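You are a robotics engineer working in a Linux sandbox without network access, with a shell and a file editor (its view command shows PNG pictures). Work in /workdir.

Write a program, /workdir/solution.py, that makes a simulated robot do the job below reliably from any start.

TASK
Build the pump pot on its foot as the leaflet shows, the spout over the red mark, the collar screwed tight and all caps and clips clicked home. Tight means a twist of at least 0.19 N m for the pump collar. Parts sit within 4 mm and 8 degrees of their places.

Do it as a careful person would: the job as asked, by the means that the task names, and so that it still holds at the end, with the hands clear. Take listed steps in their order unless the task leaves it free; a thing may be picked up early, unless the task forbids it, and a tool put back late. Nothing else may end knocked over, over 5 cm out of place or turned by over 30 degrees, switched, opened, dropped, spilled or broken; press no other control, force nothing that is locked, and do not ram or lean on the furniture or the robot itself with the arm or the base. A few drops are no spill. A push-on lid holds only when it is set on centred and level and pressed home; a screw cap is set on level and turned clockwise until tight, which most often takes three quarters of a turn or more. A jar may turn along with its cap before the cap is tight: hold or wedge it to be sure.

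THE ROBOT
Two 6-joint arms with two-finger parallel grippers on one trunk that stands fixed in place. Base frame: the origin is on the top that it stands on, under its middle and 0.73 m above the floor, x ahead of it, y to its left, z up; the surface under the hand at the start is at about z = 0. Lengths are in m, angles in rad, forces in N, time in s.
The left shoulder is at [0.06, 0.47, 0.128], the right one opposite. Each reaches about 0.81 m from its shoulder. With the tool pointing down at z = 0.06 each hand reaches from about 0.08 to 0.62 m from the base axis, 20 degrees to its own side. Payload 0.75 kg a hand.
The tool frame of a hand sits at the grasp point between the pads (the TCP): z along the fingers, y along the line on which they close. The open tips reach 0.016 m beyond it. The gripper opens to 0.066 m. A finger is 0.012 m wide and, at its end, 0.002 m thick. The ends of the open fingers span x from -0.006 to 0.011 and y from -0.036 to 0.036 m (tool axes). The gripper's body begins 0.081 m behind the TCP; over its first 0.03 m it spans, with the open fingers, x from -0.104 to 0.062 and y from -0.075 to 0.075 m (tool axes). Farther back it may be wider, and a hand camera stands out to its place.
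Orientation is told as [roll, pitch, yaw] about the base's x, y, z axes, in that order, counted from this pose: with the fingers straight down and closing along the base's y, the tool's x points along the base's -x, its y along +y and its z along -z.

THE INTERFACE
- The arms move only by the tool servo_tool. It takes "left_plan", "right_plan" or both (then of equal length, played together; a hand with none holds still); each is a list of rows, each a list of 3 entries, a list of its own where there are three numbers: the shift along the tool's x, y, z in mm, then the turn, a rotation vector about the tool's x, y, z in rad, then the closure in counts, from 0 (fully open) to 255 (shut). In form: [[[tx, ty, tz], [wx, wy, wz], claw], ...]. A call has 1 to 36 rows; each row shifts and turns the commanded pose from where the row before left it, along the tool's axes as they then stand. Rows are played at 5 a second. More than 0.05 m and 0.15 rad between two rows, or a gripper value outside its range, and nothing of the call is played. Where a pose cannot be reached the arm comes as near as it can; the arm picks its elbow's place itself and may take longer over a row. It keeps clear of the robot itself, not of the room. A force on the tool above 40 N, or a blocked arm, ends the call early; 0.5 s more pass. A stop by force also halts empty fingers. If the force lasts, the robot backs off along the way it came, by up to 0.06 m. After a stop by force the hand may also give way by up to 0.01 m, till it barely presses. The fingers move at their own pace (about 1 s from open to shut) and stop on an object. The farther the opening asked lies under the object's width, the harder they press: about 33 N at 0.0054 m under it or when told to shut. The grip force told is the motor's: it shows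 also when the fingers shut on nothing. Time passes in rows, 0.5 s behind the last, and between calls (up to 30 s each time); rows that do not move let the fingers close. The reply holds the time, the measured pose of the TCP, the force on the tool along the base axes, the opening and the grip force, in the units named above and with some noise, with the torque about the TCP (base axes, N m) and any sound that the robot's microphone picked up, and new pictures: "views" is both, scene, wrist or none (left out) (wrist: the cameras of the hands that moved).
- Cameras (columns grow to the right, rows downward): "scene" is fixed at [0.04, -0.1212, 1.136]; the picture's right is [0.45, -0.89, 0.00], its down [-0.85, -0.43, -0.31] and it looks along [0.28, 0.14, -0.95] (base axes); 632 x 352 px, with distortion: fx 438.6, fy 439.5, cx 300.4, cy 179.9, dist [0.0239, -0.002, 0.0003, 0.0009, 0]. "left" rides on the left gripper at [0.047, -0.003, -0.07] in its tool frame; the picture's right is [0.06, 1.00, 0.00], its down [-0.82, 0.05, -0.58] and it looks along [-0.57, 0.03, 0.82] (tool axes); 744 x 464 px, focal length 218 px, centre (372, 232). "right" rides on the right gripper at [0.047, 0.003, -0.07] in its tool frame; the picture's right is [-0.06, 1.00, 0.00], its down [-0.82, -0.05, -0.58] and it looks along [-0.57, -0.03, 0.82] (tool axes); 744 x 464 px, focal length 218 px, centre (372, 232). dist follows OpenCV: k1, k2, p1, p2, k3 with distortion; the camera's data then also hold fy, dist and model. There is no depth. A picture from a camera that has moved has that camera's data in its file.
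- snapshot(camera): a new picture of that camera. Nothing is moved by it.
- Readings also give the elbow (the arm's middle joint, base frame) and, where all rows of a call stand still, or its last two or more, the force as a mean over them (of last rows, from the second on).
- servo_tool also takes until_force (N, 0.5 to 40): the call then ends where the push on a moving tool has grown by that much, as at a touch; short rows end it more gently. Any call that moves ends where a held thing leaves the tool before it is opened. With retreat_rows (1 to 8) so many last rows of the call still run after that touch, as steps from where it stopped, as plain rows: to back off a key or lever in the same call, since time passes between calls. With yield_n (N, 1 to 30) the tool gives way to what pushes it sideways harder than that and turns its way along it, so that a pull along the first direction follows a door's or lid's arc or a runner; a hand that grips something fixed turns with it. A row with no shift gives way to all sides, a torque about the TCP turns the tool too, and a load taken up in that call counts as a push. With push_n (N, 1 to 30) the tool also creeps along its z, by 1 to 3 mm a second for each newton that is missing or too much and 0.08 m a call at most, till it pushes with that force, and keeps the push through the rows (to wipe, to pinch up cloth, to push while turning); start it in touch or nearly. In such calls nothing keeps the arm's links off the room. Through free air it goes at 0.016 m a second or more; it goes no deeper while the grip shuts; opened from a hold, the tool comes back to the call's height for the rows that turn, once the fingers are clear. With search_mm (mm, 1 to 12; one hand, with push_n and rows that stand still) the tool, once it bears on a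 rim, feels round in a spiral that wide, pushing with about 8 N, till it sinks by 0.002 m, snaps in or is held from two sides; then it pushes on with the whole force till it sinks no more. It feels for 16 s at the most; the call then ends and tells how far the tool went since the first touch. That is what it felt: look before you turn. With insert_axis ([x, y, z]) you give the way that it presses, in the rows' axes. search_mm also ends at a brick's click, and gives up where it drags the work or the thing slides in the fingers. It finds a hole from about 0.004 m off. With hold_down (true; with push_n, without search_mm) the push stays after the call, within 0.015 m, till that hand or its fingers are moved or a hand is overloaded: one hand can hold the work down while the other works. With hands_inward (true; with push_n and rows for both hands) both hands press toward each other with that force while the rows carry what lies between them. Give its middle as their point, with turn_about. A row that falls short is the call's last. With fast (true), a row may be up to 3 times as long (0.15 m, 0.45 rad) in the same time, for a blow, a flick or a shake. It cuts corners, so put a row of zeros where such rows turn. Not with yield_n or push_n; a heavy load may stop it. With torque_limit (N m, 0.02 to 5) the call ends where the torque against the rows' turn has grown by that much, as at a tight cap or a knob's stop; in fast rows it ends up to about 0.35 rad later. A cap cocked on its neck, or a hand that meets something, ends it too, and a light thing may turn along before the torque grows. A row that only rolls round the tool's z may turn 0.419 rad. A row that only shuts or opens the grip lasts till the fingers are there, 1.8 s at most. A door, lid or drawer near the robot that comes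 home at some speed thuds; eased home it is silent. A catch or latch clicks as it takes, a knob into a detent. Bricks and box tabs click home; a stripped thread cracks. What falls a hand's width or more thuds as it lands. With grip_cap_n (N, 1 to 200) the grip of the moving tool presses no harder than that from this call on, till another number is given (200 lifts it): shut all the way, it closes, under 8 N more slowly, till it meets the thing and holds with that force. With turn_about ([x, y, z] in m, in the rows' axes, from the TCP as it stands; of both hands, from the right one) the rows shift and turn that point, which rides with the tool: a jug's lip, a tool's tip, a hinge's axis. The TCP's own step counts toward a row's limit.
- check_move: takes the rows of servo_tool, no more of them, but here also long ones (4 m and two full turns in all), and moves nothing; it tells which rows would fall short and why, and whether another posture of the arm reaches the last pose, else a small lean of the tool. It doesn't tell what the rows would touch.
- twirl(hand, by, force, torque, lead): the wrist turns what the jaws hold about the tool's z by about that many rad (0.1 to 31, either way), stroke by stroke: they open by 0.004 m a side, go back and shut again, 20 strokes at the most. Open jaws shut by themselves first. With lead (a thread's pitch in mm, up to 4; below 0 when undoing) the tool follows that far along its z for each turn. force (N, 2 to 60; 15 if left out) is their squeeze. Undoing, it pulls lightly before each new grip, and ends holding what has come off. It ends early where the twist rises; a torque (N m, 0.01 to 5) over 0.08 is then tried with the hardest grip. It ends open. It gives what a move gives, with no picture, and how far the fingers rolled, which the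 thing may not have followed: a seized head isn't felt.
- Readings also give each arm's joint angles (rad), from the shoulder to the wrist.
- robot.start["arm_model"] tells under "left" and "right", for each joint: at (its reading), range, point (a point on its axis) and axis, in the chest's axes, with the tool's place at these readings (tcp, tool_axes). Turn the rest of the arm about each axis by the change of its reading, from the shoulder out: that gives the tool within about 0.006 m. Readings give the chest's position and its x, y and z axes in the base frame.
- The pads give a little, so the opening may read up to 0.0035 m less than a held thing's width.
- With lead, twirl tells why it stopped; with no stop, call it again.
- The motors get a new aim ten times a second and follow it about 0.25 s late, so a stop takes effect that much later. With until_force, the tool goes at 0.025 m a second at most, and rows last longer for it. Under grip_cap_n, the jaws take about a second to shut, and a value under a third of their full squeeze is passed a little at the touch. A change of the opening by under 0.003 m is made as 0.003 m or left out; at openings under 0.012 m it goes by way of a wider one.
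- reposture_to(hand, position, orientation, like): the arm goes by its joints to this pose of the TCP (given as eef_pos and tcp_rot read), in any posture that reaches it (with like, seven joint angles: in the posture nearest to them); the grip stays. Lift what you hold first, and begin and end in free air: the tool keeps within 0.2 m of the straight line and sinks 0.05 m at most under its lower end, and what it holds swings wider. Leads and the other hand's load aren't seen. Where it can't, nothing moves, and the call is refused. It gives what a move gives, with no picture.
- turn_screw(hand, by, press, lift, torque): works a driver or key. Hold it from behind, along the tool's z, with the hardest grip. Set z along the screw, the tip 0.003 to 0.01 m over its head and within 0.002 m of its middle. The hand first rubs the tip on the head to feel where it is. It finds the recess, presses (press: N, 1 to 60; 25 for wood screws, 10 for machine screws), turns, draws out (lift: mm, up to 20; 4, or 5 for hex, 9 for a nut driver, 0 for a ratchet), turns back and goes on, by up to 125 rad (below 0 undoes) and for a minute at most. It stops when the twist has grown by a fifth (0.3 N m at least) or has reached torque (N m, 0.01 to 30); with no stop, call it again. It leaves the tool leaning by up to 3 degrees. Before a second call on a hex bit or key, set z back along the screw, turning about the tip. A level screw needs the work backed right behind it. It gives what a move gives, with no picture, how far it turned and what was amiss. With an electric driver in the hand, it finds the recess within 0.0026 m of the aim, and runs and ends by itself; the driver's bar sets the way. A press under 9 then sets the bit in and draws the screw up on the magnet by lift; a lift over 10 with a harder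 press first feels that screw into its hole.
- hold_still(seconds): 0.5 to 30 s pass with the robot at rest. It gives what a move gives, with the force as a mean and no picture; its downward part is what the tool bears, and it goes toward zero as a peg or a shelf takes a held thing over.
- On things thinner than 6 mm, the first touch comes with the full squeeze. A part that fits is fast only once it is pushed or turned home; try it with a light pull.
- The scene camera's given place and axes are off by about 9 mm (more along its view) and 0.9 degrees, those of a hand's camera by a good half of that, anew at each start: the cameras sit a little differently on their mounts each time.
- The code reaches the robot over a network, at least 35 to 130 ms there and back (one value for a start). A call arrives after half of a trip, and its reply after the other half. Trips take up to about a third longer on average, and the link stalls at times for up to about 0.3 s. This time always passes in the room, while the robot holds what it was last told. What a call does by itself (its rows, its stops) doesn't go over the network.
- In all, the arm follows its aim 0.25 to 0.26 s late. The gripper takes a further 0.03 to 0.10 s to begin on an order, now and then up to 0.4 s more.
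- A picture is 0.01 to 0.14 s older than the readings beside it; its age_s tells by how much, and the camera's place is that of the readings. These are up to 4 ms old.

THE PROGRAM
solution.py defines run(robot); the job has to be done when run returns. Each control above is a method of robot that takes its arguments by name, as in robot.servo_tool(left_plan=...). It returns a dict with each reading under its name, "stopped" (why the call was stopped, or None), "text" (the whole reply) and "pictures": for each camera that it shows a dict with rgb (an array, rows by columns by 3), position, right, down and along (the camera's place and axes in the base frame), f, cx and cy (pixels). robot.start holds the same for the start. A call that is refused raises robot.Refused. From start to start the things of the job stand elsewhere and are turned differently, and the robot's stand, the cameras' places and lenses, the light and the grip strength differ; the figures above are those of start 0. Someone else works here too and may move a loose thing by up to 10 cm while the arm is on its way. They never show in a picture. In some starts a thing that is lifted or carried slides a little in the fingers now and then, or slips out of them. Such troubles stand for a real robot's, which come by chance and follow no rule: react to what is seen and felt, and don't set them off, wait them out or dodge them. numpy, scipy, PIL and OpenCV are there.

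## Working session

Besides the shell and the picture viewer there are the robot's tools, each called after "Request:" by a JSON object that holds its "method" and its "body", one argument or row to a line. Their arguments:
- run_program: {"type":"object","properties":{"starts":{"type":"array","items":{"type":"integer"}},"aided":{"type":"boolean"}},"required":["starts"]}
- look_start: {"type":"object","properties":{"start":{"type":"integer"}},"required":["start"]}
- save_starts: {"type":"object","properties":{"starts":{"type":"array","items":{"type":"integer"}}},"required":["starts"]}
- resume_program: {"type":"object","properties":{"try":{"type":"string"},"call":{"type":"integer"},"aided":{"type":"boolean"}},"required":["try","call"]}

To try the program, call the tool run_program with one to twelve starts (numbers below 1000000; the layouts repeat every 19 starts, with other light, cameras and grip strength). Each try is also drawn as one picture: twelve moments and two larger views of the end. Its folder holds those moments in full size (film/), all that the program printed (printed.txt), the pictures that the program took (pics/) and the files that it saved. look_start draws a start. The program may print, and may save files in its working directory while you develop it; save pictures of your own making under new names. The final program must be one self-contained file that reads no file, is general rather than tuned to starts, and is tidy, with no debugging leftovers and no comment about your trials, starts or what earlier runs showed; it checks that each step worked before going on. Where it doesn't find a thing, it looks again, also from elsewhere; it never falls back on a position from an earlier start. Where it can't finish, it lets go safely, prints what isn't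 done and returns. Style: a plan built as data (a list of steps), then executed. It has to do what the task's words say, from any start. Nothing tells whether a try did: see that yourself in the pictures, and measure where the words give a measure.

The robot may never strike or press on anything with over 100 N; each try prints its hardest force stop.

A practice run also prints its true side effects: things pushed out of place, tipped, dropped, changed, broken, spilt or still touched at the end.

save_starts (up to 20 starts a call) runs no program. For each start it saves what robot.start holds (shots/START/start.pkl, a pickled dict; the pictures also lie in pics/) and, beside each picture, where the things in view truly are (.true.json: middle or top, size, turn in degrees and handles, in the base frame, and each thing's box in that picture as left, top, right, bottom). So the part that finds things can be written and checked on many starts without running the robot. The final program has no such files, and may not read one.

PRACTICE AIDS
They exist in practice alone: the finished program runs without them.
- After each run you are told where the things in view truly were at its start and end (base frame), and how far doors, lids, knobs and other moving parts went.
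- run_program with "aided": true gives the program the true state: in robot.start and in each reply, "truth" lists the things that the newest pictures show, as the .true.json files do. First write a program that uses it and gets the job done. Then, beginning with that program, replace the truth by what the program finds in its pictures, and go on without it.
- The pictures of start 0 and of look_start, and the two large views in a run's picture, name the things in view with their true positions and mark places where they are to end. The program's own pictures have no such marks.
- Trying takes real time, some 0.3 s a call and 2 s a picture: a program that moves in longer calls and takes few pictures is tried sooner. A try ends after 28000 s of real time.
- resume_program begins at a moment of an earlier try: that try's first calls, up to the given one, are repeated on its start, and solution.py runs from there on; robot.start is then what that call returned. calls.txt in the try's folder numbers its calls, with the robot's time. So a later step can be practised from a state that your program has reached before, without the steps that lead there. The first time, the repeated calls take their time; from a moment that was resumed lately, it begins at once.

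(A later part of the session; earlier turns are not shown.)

Request:
{"method": "run_program", "body": {
  "starts": [0,2,3,5,8,10,12,13],
  "aided": true
}}

```text
start 0: the program ran to its end; ended at 1075 s after 755 calls; force stops 0; side effects: none; picture: runs/031_start0/film.png
truly, at the start (base frame, m): turntable foot middle [0.263, 0.023, 0.016], turned -89.0 degrees; ball ring middle [0.125, 0.324, 0.004], turned 134.0 degrees; bottom pan middle [0.254, 0.353, 0.014], turned -90.0 degrees; liner seat middle [0.114, 0.044, 0.012], turned -155.0 degrees; wide glass liner middle [0.387, 0.287, 0.067], turned -78.0 degrees; trim band middle [0.219, 0.516, 0.008], turned -18.0 degrees; neck seal middle [0.149, -0.074, 0.004], turned -174.0 degrees; riser tube middle [0.458, -0.214, 0.015], turned 38.0 degrees; pump bellows middle [0.277, -0.085, 0.014], turned 172.0 degrees; pump spring middle [0.312, -0.395, 0.014], turned -89.0 degrees; push plate middle [0.153, -0.173, 0.014], turned -179.0 degrees; pivot cap middle [0.288, 0.161, 0.008], turned 64.0 degrees; steel jacket middle [0.4, 0.467, 0.054], turned -97.0 degrees; pot shoulder middle [0.255, -0.194, 0.041], turned -88.0 degrees; pouring spout middle [0.269, 0.231, 0.007], turned -138.0 degrees; pump collar middle [0.262, -0.328, 0.011], turned -74.0 degrees
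truly, at the end (base frame, m): turntable foot middle [0.263, 0.023, 0.016], turned -89.0 degrees; bottom pan middle [0.269, 0.023, 0.03], turned -149.0 degrees; wide glass liner middle [0.27, 0.023, 0.105], turned -122.0 degrees; trim band middle [0.269, 0.023, 0.052], turned -179.0 degrees; neck seal middle [0.149, -0.074, 0.004], turned -174.0 degrees; riser tube middle [0.458, -0.214, 0.015], turned 38.0 degrees; pump bellows middle [0.277, -0.085, 0.014], turned 172.0 degrees; pump spring middle [0.312, -0.395, 0.014], turned -89.0 degrees; push plate middle [0.153, -0.173, 0.014], turned -179.0 degrees; steel jacket middle [0.269, 0.023, 0.086], turned 64.0 degrees; pot shoulder middle [0.255, -0.194, 0.041], turned -88.0 degrees; pouring spout middle [0.269, 0.231, 0.007], turned -138.0 degrees; pump collar middle [0.262, -0.328, 0.011], turned -74.0 degrees; press cap middle [0.403, -0.411, 0.007], turned -137.0 degrees; carrying handle middle [0.4, 0.095, 0.072], turned -106.0 degrees; cracked liner middle [0.318, -0.63, 0.069], turned -90.0 degrees
fit steel jacket: something near the steel jacket has been moved
fit neck seal: the trim band is nowhere to be seen
fit neck seal: the trim band is nowhere to be seen
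fit neck seal: the trim band is nowhere to be seen
fit neck seal: the trim band is nowhere to be seen
fit neck seal: the trim band is nowhere to be seen
GAVE UP 8 fit neck seal

start 2: the program ran to its end; ended at 1025 s after 705 calls; force stops 0; side effects: none; picture: runs/031_start2/film.png
truly, at the start (base frame, m): turntable foot middle [0.253, 0.091, 0.016], turned -14.0 degrees; ball ring middle [0.096, 0.085, 0.004], turned -63.0 degrees; bottom pan middle [0.222, 0.259, 0.014], turned -98.0 degrees; liner seat middle [0.032, 0.206, 0.012], turned 31.0 degrees; wide glass liner middle [0.381, 0.257, 0.067], turned -98.0 degrees; trim band middle [0.254, 0.464, 0.008], turned -134.0 degrees; neck seal middle [0.463, -0.248, 0.004], turned -78.0 degrees; riser tube middle [0.177, -0.102, 0.015], turned -110.0 degrees; pump bellows middle [0.302, -0.107, 0.014], turned 80.0 degrees; pump spring middle [0.474, -0.144, 0.014], turned -83.0 degrees; push plate middle [0.25, -0.431, 0.014], turned 167.0 degrees; pivot cap middle [0.342, -0.186, 0.008], turned -104.0 degrees; steel jacket middle [0.457, 0.411, 0.054], turned 66.0 degrees; pot shoulder middle [0.24, -0.255, 0.041], turned 169.0 degrees; pouring spout middle [0.075, -0.252, 0.007], turned -42.0 degrees; pump collar middle [0.372, -0.344, 0.011], turned 158.0 degrees
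truly, at the end (base frame, m): turntable foot middle [0.254, 0.092, 0.016], turned -14.0 degrees; bottom pan middle [0.255, 0.098, 0.03], turned -109.0 degrees; wide glass liner middle [0.255, 0.098, 0.105], turned -126.0 degrees; trim band middle [0.255, 0.098, 0.052], turned -180.0 degrees; neck seal middle [0.463, -0.248, 0.004], turned -78.0 degrees; riser tube middle [0.177, -0.102, 0.015], turned -110.0 degrees; pump bellows middle [0.302, -0.107, 0.014], turned 80.0 degrees; pump spring middle [0.474, -0.144, 0.014], turned -83.0 degrees; push plate middle [0.25, -0.431, 0.014], turned 167.0 degrees; steel jacket middle [0.255, 0.098, 0.086], turned 29.0 degrees; pot shoulder middle [0.24, -0.255, 0.041], turned 169.0 degrees; pouring spout middle [0.075, -0.252, 0.007], turned -42.0 degrees; pump collar middle [0.372, -0.344, 0.011], turned 158.0 degrees; press cap middle [0.445, -0.441, 0.007], turned 45.0 degrees; carrying handle middle [0.401, 0.06, 0.072], turned -83.0 degrees; lidless vacuum jug middle [0.348, 0.717, 0.121], turned -172.0 degrees
fit neck seal: the trim band is nowhere to be seen
fit neck seal: the trim band is nowhere to be seen
fit neck seal: the trim band is nowhere to be seen
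fit neck seal: the trim band is nowhere to be seen
fit neck seal: the trim band is nowhere to be seen
GAVE UP 8 fit neck seal

start 3: the program ran to its end; ended at 1678 s after 1146 calls; force stops 0; side effects: none; picture: runs/031_start3/film.png
truly, at the start (base frame, m): turntable foot middle [0.345, 0.061, 0.016], turned -87.0 degrees; ball ring middle [0.132, -0.036, 0.004], turned -100.0 degrees; bottom pan middle [0.199, 0.188, 0.014], turned -2.0 degrees; liner seat middle [0.215, 0.059, 0.012], turned -136.0 degrees; wide glass liner middle [0.446, 0.241, 0.067], turned 134.0 degrees; trim band middle [0.264, 0.556, 0.008], turned 96.0 degrees; neck seal middle [0.321, -0.063, 0.004], turned 169.0 degrees; riser tube middle [0.462, -0.164, 0.015], turned 148.0 degrees; pump bellows middle [0.403, -0.247, 0.014], turned -74.0 degrees; pump spring middle [0.162, -0.235, 0.014], turned 26.0 degrees; push plate middle [0.24, -0.314, 0.014], turned 94.0 degrees; pivot cap middle [0.299, 0.157, 0.008], turned 128.0 degrees; steel jacket middle [0.436, 0.397, 0.054], turned -110.0 degrees; pot shoulder middle [0.262, -0.201, 0.041], turned -95.0 degrees; pouring spout middle [0.349, -0.326, 0.007], turned -180.0 degrees; pump collar middle [0.542, -0.311, 0.011], turned 34.0 degrees
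truly, at the end (base frame, m): turntable foot middle [0.346, 0.06, 0.016], turned -87.0 degrees; bottom pan middle [0.353, 0.06, 0.03], turned -11.0 degrees; trim band middle [0.352, 0.06, 0.052], turned -19.0 degrees; riser tube middle [0.352, 0.06, 0.119], turned 143.0 degrees; pump bellows middle [0.403, -0.247, 0.014], turned -74.0 degrees; pump spring middle [0.162, -0.235, 0.014], turned 26.0 degrees; push plate middle [0.24, -0.314, 0.014], turned 94.0 degrees; steel jacket middle [0.353, 0.06, 0.085], turned 65.0 degrees; pot shoulder middle [0.352, 0.061, 0.181], turned -90.0 degrees; pouring spout middle [0.349, -0.326, 0.007], turned -180.0 degrees; pump collar middle [0.542, -0.311, 0.011], turned 34.0 degrees; press cap middle [0.537, -0.393, 0.007], turned -91.0 degrees; carrying handle middle [0.499, 0.055, 0.072], turned -67.0 degrees; cracked liner middle [0.368, -0.63, 0.069], turned -90.0 degrees; bottom cup middle [0.308, -0.77, 0.155], turned -90.0 degrees; lidless vacuum jug middle [0.398, 0.767, 0.121], turned -172.0 degrees
fit neck seal: the trim band is nowhere to be seen
fit neck seal: the trim band is nowhere to be seen
fit neck seal: the trim band is nowhere to be seen
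fit neck seal: the neck seal is not where it was
fit spout: the riser tube is nowhere to be seen
fit spout: the riser tube is nowhere to be seen
fit spout: the riser tube is nowhere to be seen
fit spout: the riser tube is nowhere to be seen
fit spout: the riser tube is nowhere to be seen
GAVE UP 11 fit spout

start 5: the program ran to its end; ended at 1055 s after 707 calls; force stops 0; side effects: none; picture: runs/031_start5/film.png
truly, at the start (base frame, m): turntable foot middle [0.309, 0.025, 0.016], turned -92.0 degrees; ball ring middle [0.22, 0.17, 0.004], turned 3.0 degrees; bottom pan middle [0.169, 0.311, 0.014], turned 89.0 degrees; liner seat middle [0.401, 0.351, 0.012], turned -81.0 degrees; wide glass liner middle [0.421, 0.222, 0.067], turned 96.0 degrees; trim band middle [0.234, 0.492, 0.008], turned -71.0 degrees; neck seal middle [0.149, 0.064, 0.004], turned -104.0 degrees; riser tube middle [0.118, -0.217, 0.015], turned 143.0 degrees; pump bellows middle [0.236, -0.371, 0.014], turned 59.0 degrees; pump spring middle [0.319, -0.3, 0.014], turned 126.0 degrees; push plate middle [0.132, -0.088, 0.014], turned -39.0 degrees; pivot cap middle [0.362, -0.088, 0.008], turned -172.0 degrees; steel jacket middle [0.506, 0.464, 0.054], turned 4.0 degrees; pot shoulder middle [0.242, -0.197, 0.041], turned -89.0 degrees; pouring spout middle [0.553, -0.21, 0.007], turned -149.0 degrees; pump collar middle [0.4, -0.472, 0.011], turned -65.0 degrees
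truly, at the end (base frame, m): turntable foot middle [0.309, 0.024, 0.016], turned -92.0 degrees; bottom pan middle [0.316, 0.024, 0.03], turned 59.0 degrees; wide glass liner middle [0.316, 0.025, 0.105], turned 63.0 degrees; trim band middle [0.316, 0.025, 0.052], turned -89.0 degrees; neck seal middle [0.149, 0.064, 0.004], turned -104.0 degrees; riser tube middle [0.118, -0.217, 0.015], turned 143.0 degrees; pump bellows middle [0.236, -0.371, 0.014], turned 59.0 degrees; pump spring middle [0.319, -0.3, 0.014], turned 126.0 degrees; push plate middle [0.132, -0.088, 0.014], turned -39.0 degrees; steel jacket middle [0.316, 0.024, 0.086], turned -170.0 degrees; pot shoulder middle [0.242, -0.197, 0.041], turned -89.0 degrees; pouring spout middle [0.553, -0.21, 0.007], turned -149.0 degrees; pump collar middle [0.4, -0.472, 0.011], turned -65.0 degrees; press cap middle [0.446, -0.252, 0.007], turned -105.0 degrees; carrying handle middle [0.435, 0.069, 0.072], turned -91.0 degrees; cracked liner middle [0.368, -0.63, 0.069], turned -90.0 degrees
fit neck seal: the trim band is nowhere to be seen
fit neck seal: the trim band is nowhere to be seen
fit neck seal: the trim band is nowhere to be seen
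fit neck seal: the trim band is nowhere to be seen
fit neck seal: the trim band is nowhere to be seen
GAVE UP 8 fit neck seal

start 8: the program ran to its end; ended at 1004 s after 735 calls; force stops 0; side effects: none; picture: runs/031_start8/film.png
truly, at the start (base frame, m): turntable foot middle [0.349, -0.029, 0.016], turned -1.0 degrees; ball ring middle [0.204, 0.101, 0.004], turned -93.0 degrees; bottom pan middle [0.221, 0.222, 0.014], turned -98.0 degrees; liner seat middle [0.4, 0.093, 0.012], turned -89.0 degrees; wide glass liner middle [0.439, 0.211, 0.067], turned -81.0 degrees; trim band middle [0.247, 0.42, 0.008], turned -77.0 degrees; neck seal middle [0.128, 0.01, 0.004], turned -81.0 degrees; riser tube middle [0.472, -0.215, 0.014], turned 108.0 degrees; pump bellows middle [0.587, -0.343, 0.014], turned -119.0 degrees; pump spring middle [0.548, -0.482, 0.014], turned 163.0 degrees; push plate middle [0.208, -0.077, 0.014], turned -45.0 degrees; pivot cap middle [0.243, 0.008, 0.008], turned 139.0 degrees; steel jacket middle [0.442, 0.367, 0.054], turned -170.0 degrees; pot shoulder middle [0.126, -0.256, 0.041], turned -3.0 degrees; pouring spout middle [0.261, -0.406, 0.007], turned -144.0 degrees; pump collar middle [0.306, -0.289, 0.011], turned 57.0 degrees
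truly, at the end (base frame, m): turntable foot middle [0.349, -0.031, 0.016], turned -1.0 degrees; bottom pan middle [0.349, -0.025, 0.03], turned -158.0 degrees; wide glass liner middle [0.349, -0.025, 0.105], turned -110.0 degrees; trim band middle [0.35, -0.025, 0.052], turned -126.0 degrees; neck seal middle [0.128, 0.01, 0.004], turned -81.0 degrees; riser tube middle [0.472, -0.215, 0.014], turned 108.0 degrees; pump bellows middle [0.587, -0.343, 0.014], turned -119.0 degrees; pump spring middle [0.548, -0.482, 0.014], turned 163.0 degrees; steel jacket middle [0.349, -0.025, 0.086], turned 94.0 degrees; pot shoulder middle [0.126, -0.256, 0.041], turned -3.0 degrees; pouring spout middle [0.261, -0.406, 0.007], turned -144.0 degrees; pump collar middle [0.306, -0.289, 0.011], turned 57.0 degrees; press cap middle [0.448, -0.335, 0.007], turned -97.0 degrees; carrying handle middle [0.499, 0.006, 0.072], turned -100.0 degrees; lidless vacuum jug middle [0.398, 0.667, 0.121], turned -172.0 degrees; cracked liner middle [0.368, -0.73, 0.069], turned -90.0 degrees
fit neck seal: the trim band is nowhere to be seen
fit neck seal: the trim band is nowhere to be seen
fit neck seal: the trim band is nowhere to be seen
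fit neck seal: the trim band is nowhere to be seen
fit neck seal: the trim band is nowhere to be seen
GAVE UP 8 fit neck seal

start 10: the program ran to its end; ended at 1024 s after 722 calls; force stops 0; side effects: none; picture: runs/031_start10/film.png
truly, at the start (base frame, m): turntable foot middle [0.316, 0.006, 0.016], turned -88.0 degrees; ball ring middle [0.13, -0.043, 0.004], turned 58.0 degrees; bottom pan middle [0.293, 0.26, 0.014], turned -90.0 degrees; liner seat middle [0.31, 0.127, 0.012], turned -47.0 degrees; wide glass liner middle [0.447, 0.231, 0.067], turned -120.0 degrees; trim band middle [0.284, 0.422, 0.008], turned -105.0 degrees; neck seal middle [0.125, -0.341, 0.004], turned 124.0 degrees; riser tube middle [0.146, -0.058, 0.017], turned 59.0 degrees; pump bellows middle [0.458, -0.393, 0.014], turned 107.0 degrees; pump spring middle [0.518, -0.29, 0.014], turned 5.0 degrees; push plate middle [0.363, -0.113, 0.014], turned -113.0 degrees; pivot cap middle [0.145, 0.293, 0.008], turned -84.0 degrees; steel jacket middle [0.456, 0.386, 0.054], turned -97.0 degrees; pot shoulder middle [0.3, -0.245, 0.041], turned -101.0 degrees; pouring spout middle [0.239, 0.13, 0.007], turned -47.0 degrees; pump collar middle [0.145, -0.192, 0.011], turned 92.0 degrees
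truly, at the end (base frame, m): turntable foot middle [0.316, 0.006, 0.016], turned -88.0 degrees; bottom pan middle [0.322, 0.005, 0.03], turned -135.0 degrees; wide glass liner middle [0.323, 0.005, 0.105], turned -150.0 degrees; trim band middle [0.323, 0.005, 0.052], turned -165.0 degrees; neck seal middle [0.125, -0.341, 0.004], turned 124.0 degrees; riser tube middle [0.161, 0.128, 0.014], turned 15.0 degrees; pump bellows middle [0.458, -0.393, 0.014], turned 107.0 degrees; pump spring middle [0.518, -0.29, 0.014], turned 5.0 degrees; push plate middle [0.363, -0.113, 0.014], turned -113.0 degrees; steel jacket middle [0.323, 0.005, 0.086], turned -179.0 degrees; pot shoulder middle [0.3, -0.245, 0.041], turned -101.0 degrees; pouring spout middle [0.239, 0.13, 0.007], turned -47.0 degrees; pump collar middle [0.145, -0.192, 0.011], turned 92.0 degrees; press cap middle [0.31, -0.432, 0.007], turned -59.0 degrees; carrying handle middle [0.49, 0.072, 0.072], turned -93.0 degrees; lidless vacuum jug middle [0.398, 0.717, 0.121], turned -172.0 degrees
fit neck seal: the trim band is nowhere to be seen
fit neck seal: the trim band is nowhere to be seen
fit neck seal: the trim band is nowhere to be seen
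fit neck seal: the trim band is nowhere to be seen
fit neck seal: the trim band is nowhere to be seen
GAVE UP 8 fit neck seal

start 12: the program ran to its end; ended at 1003 s after 705 calls; force stops 0; side effects: none; picture: runs/031_start12/film.png
truly, at the start (base frame, m): turntable foot middle [0.331, 0.076, 0.016], turned -174.0 degrees; ball ring middle [0.29, 0.2, 0.004], turned 106.0 degrees; bottom pan middle [0.196, 0.317, 0.014], turned -176.0 degrees; liner seat middle [0.404, 0.2, 0.012], turned -104.0 degrees; wide glass liner middle [0.447, 0.304, 0.067], turned 84.0 degrees; trim band middle [0.282, 0.488, 0.008], turned -139.0 degrees; neck seal middle [0.334, -0.104, 0.004], turned 91.0 degrees; riser tube middle [0.344, -0.023, 0.014], turned -79.0 degrees; pump bellows middle [0.08, -0.28, 0.014], turned 173.0 degrees; pump spring middle [0.182, -0.038, 0.014], turned 1.0 degrees; push plate middle [0.53, -0.207, 0.014], turned 37.0 degrees; pivot cap middle [0.136, 0.058, 0.008], turned -149.0 degrees; steel jacket middle [0.461, 0.478, 0.054], turned 83.0 degrees; pot shoulder middle [0.3, -0.23, 0.041], turned -165.0 degrees; pouring spout middle [0.202, 0.135, 0.007], turned 88.0 degrees; pump collar middle [0.431, -0.244, 0.011], turned -98.0 degrees
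truly, at the end (base frame, m): turntable foot middle [0.331, 0.075, 0.016], turned -174.0 degrees; bottom pan middle [0.332, 0.069, 0.03], turned -170.0 degrees; wide glass liner middle [0.332, 0.07, 0.105], turned 45.0 degrees; trim band middle [0.332, 0.068, 0.052], turned 125.0 degrees; neck seal middle [0.334, -0.104, 0.004], turned 91.0 degrees; riser tube middle [0.344, -0.023, 0.014], turned -79.0 degrees; pump bellows middle [0.08, -0.28, 0.014], turned 173.0 degrees; pump spring middle [0.182, -0.038, 0.014], turned 1.0 degrees; push plate middle [0.53, -0.207, 0.014], turned 37.0 degrees; steel jacket middle [0.332, 0.068, 0.086], turned 55.0 degrees; pot shoulder middle [0.3, -0.23, 0.041], turned -165.0 degrees; pouring spout middle [0.202, 0.135, 0.007], turned 88.0 degrees; pump collar middle [0.431, -0.244, 0.011], turned -98.0 degrees; press cap middle [0.325, -0.359, 0.007], turned -51.0 degrees; carrying handle middle [0.502, 0.13, 0.072], turned -91.0 degrees; cracked liner middle [0.368, -0.63, 0.069], turned -90.0 degrees
fit neck seal: the trim band is nowhere to be seen
fit neck seal: the trim band is nowhere to be seen
fit neck seal: the trim band is nowhere to be seen
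fit neck seal: the trim band is nowhere to be seen
fit neck seal: the trim band is nowhere to be seen
GAVE UP 8 fit neck seal

start 13: the program ran to its end; ended at 1129 s after 793 calls; force stops 0; side effects: none; picture: runs/031_start13/film.png
truly, at the start (base frame, m): turntable foot middle [0.248, -0.066, 0.016], turned -68.0 degrees; ball ring middle [0.304, 0.241, 0.004], turned 172.0 degrees; bottom pan middle [0.272, 0.105, 0.014], turned -77.0 degrees; liner seat middle [0.457, 0.118, 0.012], turned 154.0 degrees; wide glass liner middle [0.432, 0.247, 0.067], turned -90.0 degrees; trim band middle [0.345, 0.422, 0.008], turned 90.0 degrees; neck seal middle [0.315, -0.426, 0.004], turned 29.0 degrees; riser tube middle [0.412, -0.297, 0.015], turned 22.0 degrees; pump bellows middle [0.1, -0.178, 0.014], turned 174.0 degrees; pump spring middle [0.176, -0.229, 0.014], turned -39.0 degrees; push plate middle [0.399, -0.551, 0.014], turned 69.0 degrees; pivot cap middle [0.194, 0.221, 0.008], turned 39.0 degrees; steel jacket middle [0.543, 0.416, 0.054], turned 23.0 degrees; pot shoulder middle [0.287, -0.28, 0.041], turned -95.0 degrees; pouring spout middle [0.19, -0.44, 0.007], turned -119.0 degrees; pump collar middle [0.493, -0.534, 0.011], turned 82.0 degrees
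truly, at the end (base frame, m): turntable foot middle [0.248, -0.066, 0.016], turned -68.0 degrees; bottom pan middle [0.254, -0.063, 0.03], turned -42.0 degrees; wide glass liner middle [0.254, -0.063, 0.105], turned -130.0 degrees; trim band middle [0.254, -0.062, 0.052], turned -39.0 degrees; neck seal middle [0.315, -0.426, 0.004], turned 29.0 degrees; riser tube middle [0.412, -0.297, 0.015], turned 22.0 degrees; pump bellows middle [0.1, -0.178, 0.014], turned 174.0 degrees; pump spring middle [0.176, -0.229, 0.014], turned -39.0 degrees; push plate middle [0.399, -0.551, 0.014], turned 69.0 degrees; steel jacket middle [0.254, -0.063, 0.086], turned -44.0 degrees; pot shoulder middle [0.287, -0.28, 0.041], turned -95.0 degrees; pouring spout middle [0.19, -0.44, 0.007], turned -119.0 degrees; pump collar middle [0.493, -0.534, 0.011], turned 82.0 degrees; press cap middle [0.532, -0.361, 0.007], turned -85.0 degrees; carrying handle middle [0.478, -0.038, 0.072], turned -96.0 degrees; lidless vacuum jug middle [0.398, 0.667, 0.121], turned -172.0 degrees
fit pivot cap: the left hand is empty
fit neck seal: the trim band is nowhere to be seen
fit neck seal: the trim band is nowhere to be seen
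fit neck seal: the trim band is nowhere to be seen
fit neck seal: the trim band is nowhere to be seen
fit neck seal: the trim band is nowhere to be seen
GAVE UP 8 fit neck seal
```

```bash
cd /workdir && sed -n '1~12p' mon.txt; grep -h "!!\|MOVED\|review {" runs/031_start*/log.txt | grep -v "nowhere" | cut -c1-150; grep "=====" runs/031_start5/log.txt
```

```text
20:27:46 Mem: 3984 370 2939 13 904 3614 0.49 0.76 0.76 2/127 7621 1
20:33:47 Mem: 3984 1887 1799 13 527 2097 3.58 3.16 1.76 1/169 7807 17
20:39:47 Mem: 3984 1903 1842 13 471 2081 0.27 1.16 1.29 2/168 7917 17
20:45:47 Mem: 3984 1896 1847 13 477 2087 0.33 0.57 0.97 2/167 8026 17
20:51:47 Mem: 3984 1862 1845 13 518 2122 0.42 0.46 0.78 2/166 8135 17
20:57:48 Mem: 3984 575 3349 13 300 3408 0.19 0.23 0.57 1/132 8309 3
21:03:48 Mem: 3984 581 3403 13 240 3403 0.00 0.06 0.37 2/130 8418 3
[156 225] MOVED pivot cap [0.287, 0.163, 0.055] [0.268, 0.022, 0.054]
[266 343] review {'spout'}
[296 378] review {'spout'}
[296 378] !! fit steel jacket: something near the steel jacket has been moved
[401 508] review {'trim band'}
[755 1075] !! GAVE UP 8 fit neck seal
[370 460] review {'trim band'}
[722 1024] !! GAVE UP 8 fit neck seal
[350 436] review {'trim band'}
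[705 1003] !! GAVE UP 8 fit neck seal
[177 238] MOVED pivot cap [0.194, 0.221, 0.008] [0.253, 0.207, 0.008]
[183 243] !! fit pivot cap: the left hand is empty
[217 301] MOVED pivot cap [0.256, 0.207, 0.055] [0.256, -0.064, 0.054]
[438 555] review {'trim band'}
[793 1129] !! GAVE UP 8 fit neck seal
[352 453] review {'trim band'}
[705 1025] !! GAVE UP 8 fit neck seal
[80 146] MOVED ball ring [0.132, -0.032, 0.035] [0.351, 0.058, 0.037]
[114 183] MOVED bottom pan [0.196, 0.194, 0.058] [0.348, 0.061, 0.059]
[354 459] review {'trim band'}
[573 828] MOVED neck seal [0.316, -0.061, 0.004] [0.266, -0.041, 0.004]
[573 828] !! fit neck seal: the neck seal is not where it was
[795 1101] review {'riser tube'}
[1146 1678] !! GAVE UP 11 fit spout
[358 477] review {'trim band'}
[707 1055] !! GAVE UP 8 fit neck seal
[384 457] review {'trim band'}
[735 1004] !! GAVE UP 8 fit neck seal
[0 0] ===== 0 survey 
[62 91] ===== 1 fit ball ring
[95 156] ===== 2 fit bottom pan
[139 204] ===== 3 fit pivot cap
[174 246] ===== 4 fit liner seat
[217 296] ===== 5 fit glass liner
[259 342] ===== 6 fit steel jacket
[314 416] ===== 7 fit trim band
[358 477] ===== 8 fit neck seal
```

```bash
cd /workdir && ./lg 031_start3 "===== 7" | grep -v "] find\|review $" | head -90
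```

```text
[315 410] ===== 7 fit trim band
[315 410] next_move trim band left w3 cost 1.3 pitch 0 stop None
[319 418] fit approach trim band  m0.65 c0.96 n510 moved [-0.  -0.7 -0. ]° [-0.   0.4  0.4]mm mid [257.3 556.1   8.4] tilt 0.7 true [264. 556.   8.] 0 96.0
[337 436] fit take trim band hand m0.67 c0.89 n412 moved [ 0.3  1.  -1.6]° [ 1.1 -1.3 -1.5]mm mid [251.9 557.   55.5] tilt 0.5 true [258. 558.  55.] 1 98.0
[337 436] fit take trim band hand m0.68 c0.88 n410 moved [ 0.5  0.9 -1.6]° [ 1.2 -1.3 -2. ]mm mid [251.9 556.9  55.8] tilt 0.7 true [258. 558.  55.] 1 98.0
[340 444] fit sight trim band hand m0.67 c0.88 n413 moved [ 0.4 -0.2 -0.1]° [ 0.1  0.1 -0.4]mm mid [350.3  62.6 175.4] tilt 1.0 true [355.  63. 174.] 1 -19.0
[340 444] fit sight trim band hand m0.65 c0.88 n414 moved [ 0.4 -0.1 -0. ]° [ 0.1  0.1 -0.3]mm mid [350.3  62.5 175.4] tilt 1.1 true [355.  63. 174.] 1 -19.0
[340 444] fit sight steel jacket  m0.78 c0.83 n164 moved [0.5 0.1 0. ]° [-0.3 -0.7  0.8]mm mid [348.1  60.2  86.3] tilt 0.5 true [352.  61.  86.] 180 67.0
[349 453] lower 4 [1.  0.6 0.2] F [ 0.3 -0.6  2.5]
[354 459] review {'trim band'}
[354 459] fit check_home trim band  m0.83 c0.89 n154 moved [0.3 0.2 0. ]° [-0.6 -0.  -0.4]mm mid [347.4  60.7  51.6] tilt 0.4 true [353.  60.  52.] 0 -19.0
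[354 459] fit check_home trim band  m0.83 c0.88 n154 moved [1.2 0.1 0. ]° [-0.5  0.  -2.2]mm mid [347.5  60.7  49.8] tilt 1.2 true [353.  60.  52.] 0 -19.0
[354 459] == checkpoint 7 TRUE [353.  60.  52.]
[354 459] ===== 8 fit neck seal
[422 572] !! fit neck seal: the trim band is nowhere to be seen
[489 678] !! fit neck seal: the trim band is nowhere to be seen
[558 793] !! fit neck seal: the trim band is nowhere to be seen
[567 814] next_move neck seal left w3 cost 2.1 pitch 15 stop None
[573 828] MOVED neck seal [0.316, -0.061, 0.004] [0.266, -0.041, 0.004]
[573 828] fit approach neck seal  m0.05 c0.05 n341 moved [-0.  -0.1  0. ]° [-3.9  1.6 -0. ]mm mid [313.2 -62.8   4. ] tilt 0.1 true [266. -41.   4.] 0 164.0
[573 828] !! fit neck seal: the neck seal is not where it was
[586 851] next_move neck seal left w3 cost 2.0 pitch 15 stop None
[592 863] fit approach neck seal  m0.75 c0.95 n313 moved [-0.4  0.   0. ]° [0.7 0.1 0.2]mm mid [262.3 -41.9   4.3] tilt 0.3 true [266. -41.   4.] 0 164.0
[606 877] fit take neck seal hand m0.70 c0.94 n342 moved [ 0.3 -0.1 -0.4]° [ 0.4 -0.1 -0.6]mm mid [261.6 -38.9  39. ] tilt 0.8 true [266. -38.  38.] 1 168.0
[606 877] fit take neck seal hand m0.70 c0.94 n342 moved [ 0.4 -0.1 -0.3]° [ 0.4 -0.1 -0.7]mm mid [261.6 -38.9  39. ] tilt 0.8 true [266. -38.  38.] 1 168.0
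[609 885] fit sight neck seal hand m0.70 c0.93 n341 moved [-0.1  0.6 -0. ]° [ 0.1 -0.  -0. ]mm mid [348.9  59.9 189.8] tilt 0.4 true [353.  60. 189.] 0 170.0
[609 885] fit sight neck seal hand m0.70 c0.93 n341 moved [-0.2  0.7 -0. ]° [0.1 0.  0.1]mm mid [349.   59.9 189.8] tilt 0.5 true [353.  60. 189.] 0 170.0
[609 885] fit sight glass liner  m0.73 c0.76 n276 moved [ 0.1 -0.  -0. ]° [-0.8  1.4 -0.4]mm mid [348.   60.5 104.4] tilt 0.1 true [352.  61. 105.] 0 108.0
[611 887] fit sight neck seal hand m0.69 c0.93 n341 moved [ 0.  0. -0.]° [ 0. -0. -0.]mm mid [347.8  60.3 191. ] tilt 0.2 true [352.  60. 190.] 1 170.0
[611 887] fit sight neck seal hand m0.69 c0.93 n341 moved [ 0.  0. -0.]° [ 0. -0.  0.]mm mid [347.8  60.2 191. ] tilt 0.2 true [352.  60. 190.] 1 170.0
[611 887] fit sight glass liner  m0.72 c0.74 n274 moved [ 0.2  0.  -0. ]° [ 0.2 -0.3 -0.7]mm mid [348.2  60.4 104.2] tilt 0.2 true [352.  61. 105.] 0 108.0
[625 900] lower 4 [ 0.1 -0.9  1.1] F [ 1.8 -2.4  9. ]
[630 905] fit check_home neck seal  m0.47 c0.52 n204 moved [0.  0.1 0. ]° [ 0.9 -0.1 -0. ]mm mid [349.   60.5 155. ] tilt 0.1 true [353.  60. 166.] 15 173.0
[630 905] fit check_home neck seal  m0.62 c0.79 n258 moved [ 4.1  2.  -0. ]° [-0.6  0.5 10.9]mm mid [347.6  61.1 165.9] tilt 4.5 true [353.  60. 166.] 15 173.0
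[630 905] fit check_home neck seal  m0.64 c0.76 n263 moved [3.6 2.8 0. ]° [-0.7  1.   3.9]mm mid [347.4  61.6 166.9] tilt 4.6 true [353.  60. 166.] 15 173.0
[630 905] fit check_home neck seal  m0.83 c0.93 n248 moved [11.2 10.4  0. ]° [ 0.2 -0.5 -3.3]mm mid [348.3  60.1 167.7] tilt 15.3 true [353.  60. 166.] 15 173.0
[630 905] fit check_home neck seal  m0.55 c0.65 n298 moved [ 3.9  3.6 -0. ]° [-0.4  0.2 -1.9]mm mid [347.8  60.8 177.1] tilt 5.3 true [353.  60. 166.] 15 173.0
[633 910] fit check_home neck seal  m0.46 c0.51 n346 moved [ 0.5  0.  -0. ]° [ 1.2 -0.3 -1.1]mm mid [349.4  60.3 153.9] tilt 0.5 true [353.  60. 166.] 15 173.0
[633 910] fit check_home neck seal  m0.52 c0.83 n428 moved [ 1.7  1.7 -0. ]° [ 0.4 -0.9  7.9]mm mid [348.5  59.7 162.9] tilt 2.5 true [353.  60. 166.] 15 173.0
[633 910] fit check_home neck seal  m0.55 c0.83 n464 moved [2.3 2.9 0. ]° [-0.1  0.4  2.6]mm mid [348.1  61.  165.6] tilt 3.7 true [353.  60. 166.] 15 173.0
[633 910] fit check_home neck seal  m0.80 c0.93 n466 moved [10.9 10.1  0. ]° [ 0.6 -0.9 -4.3]mm mid [348.7  59.7 166.7] tilt 14.8 true [353.  60. 166.] 15 173.0
[633 910] fit check_home neck seal  m0.54 c0.84 n466 moved [ 1.3  1.7 -0. ]° [ -0.1  -0.  -13.2]mm mid [348.1  60.6 165.8] tilt 2.1 true [353.  60. 166.] 15 173.0
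[636 918] fit check_home neck seal  m0.44 c0.57 n566 moved [ 0.1  0.1 -0. ]° [ 0.8 -0.1  0.2]mm mid [349.   60.5 155.2] tilt 0.1 true [353.  60. 166.] 15 173.0
[636 918] fit check_home neck seal  m0.78 c0.95 n698 moved [10.9 10.   0. ]° [ 0.4 -0.9 12. ]mm mid [348.6  59.7 167. ] tilt 14.8 true [353.  60. 166.] 15 173.0
[636 918] fit check_home neck seal  m0.78 c0.95 n698 moved [10.9 10.  -0. ]° [ 0.4 -0.9  4. ]mm mid [348.6  59.7 167. ] tilt 14.8 true [353.  60. 166.] 15 173.0
[636 918] fit check_home neck seal  m0.78 c0.95 n698 moved [10.9 10.  -0. ]° [ 0.4 -0.9 -4. ]mm mid [348.6  59.7 167. ] tilt 14.8 true [353.  60. 166.] 15 173.0
[636 918] fit check_home neck seal  m0.48 c0.64 n770 moved [-1.5  1.6  0. ]° [ 0.8 -1.5 -5.5]mm mid [348.9  59.1 173.5] tilt 2.2 true [353.  60. 166.] 15 173.0
[642 929] fit ease_down glass liner  m0.72 c0.75 n181 moved [-0.1  0.1 -0. ]° [ 0.  -0.1 -0.1]mm mid [348.2  60.5 104.8] tilt 0.2 true [353.  61. 105.] 0 108.0
[657 942] lower 7 [-0.  -0.1 -0.1] F [ 0.7 -0.3  3.1]
[661 947] fit check_home neck seal  m0.87 c0.90 n194 moved [-0.2 -0.2  0. ]° [0.4 0.9 0.3]mm mid [348.5  61.5 155.3] tilt 0.2 true [353.  61. 154.] 0 170.0
[661 947] fit check_home neck seal  m0.87 c0.89 n196 moved [-0.3 -0.3  0. ]° [0.4 0.9 0.4]mm mid [348.5  61.5 155.4] tilt 0.4 true [353.  61. 154.] 0 170.0
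[661 947] == checkpoint 8 TRUE [353.  61. 154.]
[661 947] ===== 9 fit shoulder
[661 947] next_move shoulder left w56 cost 2.4 pitch 45 stop None
[665 953] fit approach shoulder  m0.69 c0.89 n586 moved [0.1 0.4 0.2]° [0.5 1.  0.1]mm mid [ 258.6 -201.5   41.2] tilt 0.4 true [ 262. -201.   41.] 0 -95.0
[685 972] fit take shoulder hand m0.67 c0.84 n719 moved [-0.3 -0.3 -0.3]° [-0.1  0.4 -0.1]mm mid [ 255.6 -198.7   65.6] tilt 1.9 true [ 259. -198.   65.] 2 -95.0
[685 972] fit take shoulder hand m0.67 c0.84 n719 moved [-0.3 -0.3 -0.3]° [-0.1  0.4 -0.1]mm mid [ 255.6 -198.7   65.6] tilt 1.9 true [ 259. -198.   65.] 2 -95.0
[688 979] fit sight shoulder hand m0.67 c0.89 n717 moved [-0.1  0.3 -0.2]° [0.  0.  0.3]mm mid [344.8  62.8 233.5] tilt 0.8 true [349.  63. 233.] 1 -89.0
[688 979] fit sight shoulder hand m0.66 c0.89 n717 moved [ 0.   0.3 -0.1]° [0.  0.1 0.3]mm mid [344.8  62.8 233.5] tilt 0.8 true [349.  63. 233.] 1 -89.0
[688 979] fit sight steel jacket  m0.00 c0.00 n0 moved [ 0.  0. -0.]° [0. 0. 0.]mm mid [348.2  61.5  85.5] tilt 0.0 true [353.  61.  86.] 180 67.0
[691 983] fit sight steel jacket  m0.98 c0.46 n13 moved [ 0.1 -0.   0. ]° [ 0.4 -0.7  0.2]mm mid [348.7  60.8  85.7] tilt 0.1 true [353.  61.  86.] 180 67.0
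[696 988] fit sight steel jacket  m0.98 c0.67 n31 moved [0.  0.1 0. ]° [ 0.7 -0.8  0.4]mm mid [348.9  60.7  85.9] tilt 0.1 true [353.  61.  86.] 180 67.0
[706 998] fit sight shoulder hand m0.66 c0.90 n716 moved [0.3 0.1 0. ]° [0.  0.1 0. ]mm mid [346.9  59.7 207.3] tilt 0.3 true [351.  60. 207.] 1 -89.0
[706 998] fit sight shoulder hand m0.65 c0.89 n716 moved [ 0.4  0.  -0.1]° [0.  0.2 0. ]mm mid [347.   59.8 207.2] tilt 0.4 true [351.  60. 207.] 1 -89.0
[706 998] fit sight steel jacket  m0.00 c0.00 n0 moved [ 0.  0. -0.]° [-0.  0.  0.]mm mid [348.8  60.8  85.5] tilt 0.0 true [353.  61.  86.] 180 67.0
[717 1008] lower 4 [ 0.7 -1.1 -0. ] F [-0.3  1.2  7.2]
[724 1014]   >> heard: snap
[724 1014] lower 30 [-1.   0.4 -3.5] F [ 2.9 -2.6 23.5]
[728 1019] == checkpoint 9 TRUE [352.  61. 181.]
[728 1019] ===== 10 fit riser tube
[728 1019] next_move riser tube right w47 cost 5.4 pitch 90 stop None
[734 1035] fit approach riser tube  m0.69 c0.87 n298 moved [ 0.1 -0.1 -0.7]° [0.  0.8 0. ]mm mid [ 459.  -162.9   14.4] tilt 80.8 true [ 462. -164.   15.] 81 148.0
[748 1048] fit take riser tube hand m0.59 c0.86 n445 moved [ 0.   0.2 -0.2]° [ 0.2  0.4 -0.6]mm mid [ 449.2 -164.8   51.6] tilt 82.3 true [ 452. -165.   51.] 82 147.0
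[748 1048] fit take riser tube hand m0.59 c0.86 n445 moved [ 0.   0.1 -0.2]° [ 0.3  0.4 -0.8]mm mid [ 449.1 -164.9   51.7] tilt 82.2 true [ 452. -165.   51.] 82 147.0
[751 1057] fit sight riser tube hand m0.71 c0.85 n443 moved [-0.  -0.3  0.1]° [ 0.3 -0.1 -0.5]mm mid [345.3  62.9 301.4] tilt 0.3 true [349.  65. 300.] 1 137.0
[751 1057] fit sight riser tube hand m0.71 c0.85 n443 moved [-0.  -0.4  0.1]° [ 0.3 -0.1 -0.6]mm mid [345.3  62.9 301.4] tilt 0.4 true [349.  65. 300.] 1 137.0
[751 1057] fit sight shoulder  m0.00 c0.00 n0 moved [ 0.  0. -0.]° [0. 0. 0.]mm mid [348.8  60.8 182.1] tilt 0.0 true [352.  61. 181.] 0 -90.0
[754 1061] fit sight shoulder  m0.00 c0.00 n0 moved [ 0.  0. -0.]° [0. 0. 0.]mm mid [348.8  60.8 182.1] tilt 0.0 true [352.  61. 181.] 0 -90.0
[762 1072] fit sight riser tube hand m0.70 c0.85 n445 moved [0. 0. 0.]° [0. 0. 0.]mm mid [349.5  60.1 254.7] tilt 0.3 true [353.  62. 253.] 0 137.0
[762 1072] fit sight riser tube hand m0.70 c0.85 n445 moved [0. 0. 0.]° [0. 0. 0.]mm mid [349.5  60.1 254.7] tilt 0.3 true [353.  62. 253.] 0 137.0
[762 1072] fit sight shoulder  m0.00 c0.00 n0 moved [ 0.  0. -0.]° [0. 0. 0.]mm mid [348.8  60.8 182.1] tilt 0.0 true [352.  61. 181.] 0 -90.0
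[790 1096] lower 4 [-0.  -0.8 -1. ] F [-1.1 -5.2  0. ]
[795 1101] review {'riser tube'}
[795 1101] fit check_home riser tube  m0.00 c0.00 n0 moved [ 0.  0. -0.]° [0. 0. 0.]mm mid [348.8  60.8 118.5] tilt 0.0 true [352.  60. 119.] 0 143.0
[795 1101] fit check_home riser tube  m0.00 c0.00 n0 moved [ 0.  0. -0.]° [0. 0. 0.]mm mid [348.8  60.8 118.5] tilt 0.0 true [352.  60. 119.] 0 143.0
[795 1101] fit check_home riser tube  m0.00 c0.00 n0 moved [ 0.  0. -0.]° [0. 0. 0.]mm mid [348.8  60.8 126.5] tilt 0.0 true [352.  60. 119.] 0 143.0
[795 1101] fit check_home riser tube  m0.00 c0.00 n0 moved [ 0.  0. -0.]° [0. 0. 0.]mm mid [348.8  60.8 134.5] tilt 0.0 true [352.  60. 119.] 0 143.0
[795 1101] fit check_home riser tube  m0.00 c0.00 n0 moved [ 0.  0. -0.]° [0. 0. 0.]mm mid [348.8  60.8 142.5] tilt 0.0 true [352.  60. 119.] 0 143.0
[795 1101] fit check_home riser tube  m0.00 c0.00 n0 moved [ 0.  0. -0.]° [0. 0. 0.]mm mid [348.8  60.8 150.5] tilt 0.0 true [352.  60. 119.] 0 143.0
[795 1101] fit check_home riser tube  m0.58 c0.24 n88 moved [ 0.6 -5.6 -0. ]° [-1.2 -0.9  1. ]mm mid [347.5  59.9 159.5] tilt 5.7 true [352.  60. 119.] 0 143.0
```

```bash
cd /workdir && sed -n '/===== 3/,/===== 4/p' runs/031_start13/log.txt | grep -v "   at " | cut -c1-170 | head -32; sed -n '/===== 5/,/===== 7/p' runs/031_start0/log.txt | grep -v "   at \|settle\|jaws" | cut -c1-170 | head -50
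```

```text
[171 229] ===== 3 fit pivot cap
[171 229] next_move pivot cap left w18 cost 1.5 pitch 15 stop None
[172 231] jaws left 34.3
[175 236] fit approach pivot cap  m0.70 c0.85 n93 moved [0.2 0.4 0. ]° [ 0.3  0.1 -0.1]mm mid [190.  224.4   7.9] tilt 0.4 true [194. 221.   8.] 0 39.0
[175 236] review 
[177 238] MOVED pivot cap [0.194, 0.221, 0.008] [0.253, 0.207, 0.008]
[178 238] settle [ 0.9 -0.1  1.5] 0.5°
[182 242] settle [-0.3  0.4 -0.2] 0.2°
[183 243] !! fit pivot cap: the left hand is empty
[185 245] jaws left 7.9
[196 266] find pivot cap m0.76 c0.89 [254.6 208.9   7.8] tilt 0 [0.258, 0.205, 0.008]
[196 266] next_move pivot cap left w18 cost 1.5 pitch 15 stop None
[199 273] jaws left 34.1
[202 282] fit approach pivot cap  m0.70 c0.85 n95 moved [-0.1  0.4 -0. ]° [-0.1  0.3 -0.1]mm mid [254.5 209.2   7.7] tilt 0.5 true [258. 205.   8.] 0 39.0
[202 282] review 
[204 284] settle [-0.2 -1.4  0.1] 0.4°
[209 288] settle [ 0.4 -0.  -1.1] 0.3°
[210 289] jaws left 16.9
[215 294] fit take pivot cap hand m0.78 c0.87 n119 moved [ 0.   0.6 -0. ]° [ 0.4  0.  -0.4]mm mid [253.  210.8  54.9] tilt 1.0 true [256. 207.  55.] 0 39.0
[215 294] fit take pivot cap hand m0.78 c0.87 n119 moved [ 0.   0.7 -0. ]° [ 0.4  0.  -0.5]mm mid [252.9 210.8  55. ] tilt 1.1 true [256. 207.  55.] 0 39.0
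[217 301] MOVED pivot cap [0.256, 0.207, 0.055] [0.256, -0.064, 0.054]
[218 302] fit sight pivot cap hand m0.73 c0.83 n121 moved [-0.1  0.3  0. ]° [ 0.2 -0.  -0.1]mm mid [253.7 -60.9  53.1] tilt 0.6 true [256. -64.  53.] 1 -30.0
[218 302] fit sight pivot cap hand m0.74 c0.83 n122 moved [-0.1  0.3  0. ]° [ 0.2 -0.  -0.2]mm mid [253.7 -60.8  53.1] tilt 0.6 true [256. -64.  53.] 1 -30.0
[218 302] fit sight bottom pan  m0.50 c0.82 n886 moved [0.3 0.  0. ]° [-0.3 -0.3 -0.5]mm mid [252.1 -60.8  29.5] tilt 0.3 true [254. -64.  30.] 0 -43.0
[220 304] fit sight pivot cap hand m0.75 c0.83 n123 moved [ 0.2  0.3 -0. ]° [ 0.3 -0.1 -0.4]mm mid [253.  -60.1  51. ] tilt 0.5 true [256. -64.  51.] 1 -30.0
[220 304] fit sight pivot cap hand m0.75 c0.83 n123 moved [ 0.2  0.3 -0.1]° [ 0.4 -0.1 -0.5]mm mid [252.9 -60.   51.2] tilt 0.6 true [256. -64.  51.] 1 -30.0
[220 304] fit sight bottom pan  m0.51 c0.80 n892 moved [ 0.3  0.  -0. ]° [-0.   0.2 -0.2]mm mid [252.1 -60.6  29.8] tilt 0.3 true [254. -64.  30.] 0 -43.0
[224 308] settle [ 0.4  0.3 -1.8] 0.3°
[227 310]   >> heard: snap
[227 310] lower 4 [-0.4  0.3  0.1] F [-0.9  0.7 14.6]
[229 312] jaws left 25.3
[231 314] == checkpoint 3 TRUE [254. -64.  28.]
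[220 285] ===== 5 fit glass liner
[220 285] next_move glass liner left w42 cost 1.3 pitch 15 stop None
[224 291] fit approach glass liner  m0.60 c0.95 n340 moved [-0.1  0.   0. ]° [-0.  -0.5 -0.2]mm mid [385.2 287.8  66. ] tilt 0.2 true [387. 287.  67.] 0 -78.0
[224 291] review 
[241 307] fit take glass liner hand m0.61 c0.93 n417 moved [ 0.3 -0.2 -0.1]° [-0.8  0.7  0.1]mm mid [379.4 289.7 110.1] tilt 1.3 true [381. 290. 111.] 1 -78.0
[241 307] fit take glass liner hand m0.60 c0.93 n417 moved [ 0.3 -0.2 -0.1]° [-0.9  0.7  0.1]mm mid [379.5 289.7 110.1] tilt 1.3 true [381. 290. 111.] 1 -78.0
[244 314] fit sight glass liner hand m0.67 c0.93 n418 moved [ 0.2  0.  -0. ]° [0. 0. 0.]mm mid [270.   22.5 123.1] tilt 0.9 true [270.  24. 124.] 1 -122.0
[244 314] fit sight glass liner hand m0.67 c0.93 n418 moved [ 0.2  0.  -0. ]° [0. 0. 0.]mm mid [270.   22.5 123. ] tilt 0.9 true [270.  24. 124.] 1 -122.0
[244 314] fit sight bottom pan  m0.77 c0.87 n290 moved [-0.1  0.1 -0. ]° [ 0.3  0.5 -0.7]mm mid [268.4  22.5  29.3] tilt 0.1 true [269.  23.  30.] 0 -150.0
[257 325] lower 4 [ 1.  -2.5 -0.5] F [ 0.5 -1.3  9.8]
[262 330] review 
[262 330] fit check_home glass liner  m0.74 c0.95 n347 moved [-0.2  0.3  0. ]° [ 1.1 -0.  -0.4]mm mid [269.5  22.4 104.5] tilt 0.3 true [269.  23. 105.] 0 -122.0
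[262 330] fit check_home glass liner  m0.74 c0.95 n347 moved [-0.2  0.3  0. ]° [ 1.2 -0.1 -0.5]mm mid [269.5  22.4 104.3] tilt 0.4 true [269.  23. 105.] 0 -122.0
[262 330] == checkpoint 5 TRUE [269.  23. 105.]
[262 330] ===== 6 fit steel jacket
[262 330] next_move steel jacket left w3 cost 1.7 pitch 38 stop [155.5 287.5]
[266 343] fit approach steel jacket  m0.73 c0.95 n324 moved [0.3 0.1 0.2]° [-0.1 -0.8 -0.9]mm mid [397.1 467.2  51.8] tilt 90.6 true [400. 467.  54.] 90 -97.0
[266 343] review {'spout'}
[280 356] fit take steel jacket hand m0.65 c0.90 n331 moved [ 1.3 -0.7  1. ]° [-0.5  0.1  0.9]mm mid [394.1 469.5  95. ] tilt 90.0 true [397. 469.  96.] 90 18.0
[280 356] fit take steel jacket hand m0.65 c0.90 n330 moved [ 1.  -0.6  0.7]° [-0.8  0.2  1.1]mm mid [394.1 469.5  94.9] tilt 90.0 true [397. 469.  96.] 90 18.0
[283 363] fit put_down steel jacket hand m0.76 c0.94 n331 moved [ 0.3 -0.2 -0.4]° [ 0.3 -0.   0.1]mm mid [157.7 289.  103.8] tilt 1.3 true [159. 291. 102.] 178 85.0
[283 363] fit put_down steel jacket hand m0.76 c0.94 n331 moved [ 0.3 -0.2 -0.4]° [ 0.3 -0.   0.1]mm mid [157.7 289.  103.8] tilt 1.3 true [159. 291. 102.] 178 85.0
[287 367] lower 3 [ 4.4 -4.3  2.2] F [-3.2  4.4 15.5]
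[292 373] fit put_down steel jacket  m0.79 c0.96 n330 moved [ 0.2  0.4 -0. ]° [-3.7  8.6  0.4]mm mid [158.2 289.9  65.4] tilt 0.4 true [159. 291.  65.] 180 88.0
[292 373] next_move steel jacket left w3 cost 1.7 pitch 15 stop None
[296 378] fit approach steel jacket  m0.75 c0.96 n381 moved [0.  0.2 0. ]° [-0.5 -0.3  0.1]mm mid [157.7 289.7  65.5] tilt 0.7 true [159. 291.  65.] 180 88.0
[296 378] review {'spout'}
[296 378] !! fit steel jacket: something near the steel jacket has been moved
[305 393] find spout m0.83 c0.91 [266.4 230.7   6.7] tilt 89 [0.269, 0.231, 0.007]
[305 393] next_move steel jacket left w3 cost 1.7 pitch 15 stop None
[311 408] fit approach steel jacket  m0.76 c0.96 n388 moved [0.  0.1 0. ]° [-0.3 -0.1 -0.1]mm mid [157.4 289.6  65.4] tilt 0.7 true [159. 291.  65.] 180 88.0
[311 408] review 
[326 422] fit take steel jacket hand m0.66 c0.96 n425 moved [ 0.3 -0.3 -0.8]° [ 0.3 -0.3 -1.1]mm mid [153.6 295.1 115.1] tilt 1.5 true [155. 297. 114.] 179 90.0
[326 422] fit take steel jacket hand m0.66 c0.96 n425 moved [ 0.4 -0.3 -0.7]° [ 0.5 -0.3 -1.2]mm mid [153.5 295.1 115.1] tilt 1.5 true [155. 297. 114.] 179 90.0
[329 430] fit sight steel jacket hand m0.71 c0.96 n423 moved [0.1 0.  0. ]° [-0. -0. -0.]mm mid [266.5  19.8 249.1] tilt 0.6 true [265.  21. 250.] 179 62.0
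[329 430] fit sight steel jacket hand m0.71 c0.96 n423 moved [0.1 0.  0. ]° [-0. -0. -0.]mm mid [266.5  19.8 249.1] tilt 0.6 true [265.  21. 250.] 179 62.0
[329 430] fit sight bottom pan  m0.75 c0.79 n112 moved [ 0.5 -0.4 -0. ]° [0.4 0.3 0.4]mm mid [268.7  22.7  30.4] tilt 0.7 true [269.  23.  30.] 0 -150.0
[336 439] fit sight steel jacket hand m0.77 c0.95 n378 moved [ 0.  0. -0.]° [ 0. -0. -0.]mm mid [271.3  22.9 127.7] tilt 0.1 true [271.  24. 128.] 179 64.0
[336 439] fit sight steel jacket hand m0.77 c0.95 n378 moved [ 0.  0. -0.]° [ 0. -0. -0.]mm mid [271.3  22.9 127.7] tilt 0.1 true [271.  24. 128.] 179 64.0
[336 439] fit sight bottom pan  m0.78 c0.85 n218 moved [ 0.4 -0.2 -0. ]° [-0.3 -0.8  0.2]mm mid [268.5  22.1  30.2] tilt 0.4 true [269.  23.  30.] 0 -150.0
[353 453] lower 4 [-1.4 -1.7 -0.1] F [ 0.5 -1.3 13.2]
[358 458] review 
[358 458] fit check_home steel jacket  m0.78 c0.95 n279 moved [0.5 0.6 0. ]° [ 0.7 -0.1  0.2]mm mid [269.2  22.1  85.7] tilt 0.8 true [269.  23.  86.] 180 64.0
[358 458] fit check_home steel jacket  m0.78 c0.95 n278 moved [0.6 0.7 0. ]° [ 0.7 -0.1  0.3]mm mid [269.2  22.1  85.8] tilt 0.9 true [269.  23.  86.] 180 64.0
[358 458] == checkpoint 6 TRUE [269.  23.  86.]
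[358 458] ===== 7 fit trim band
```

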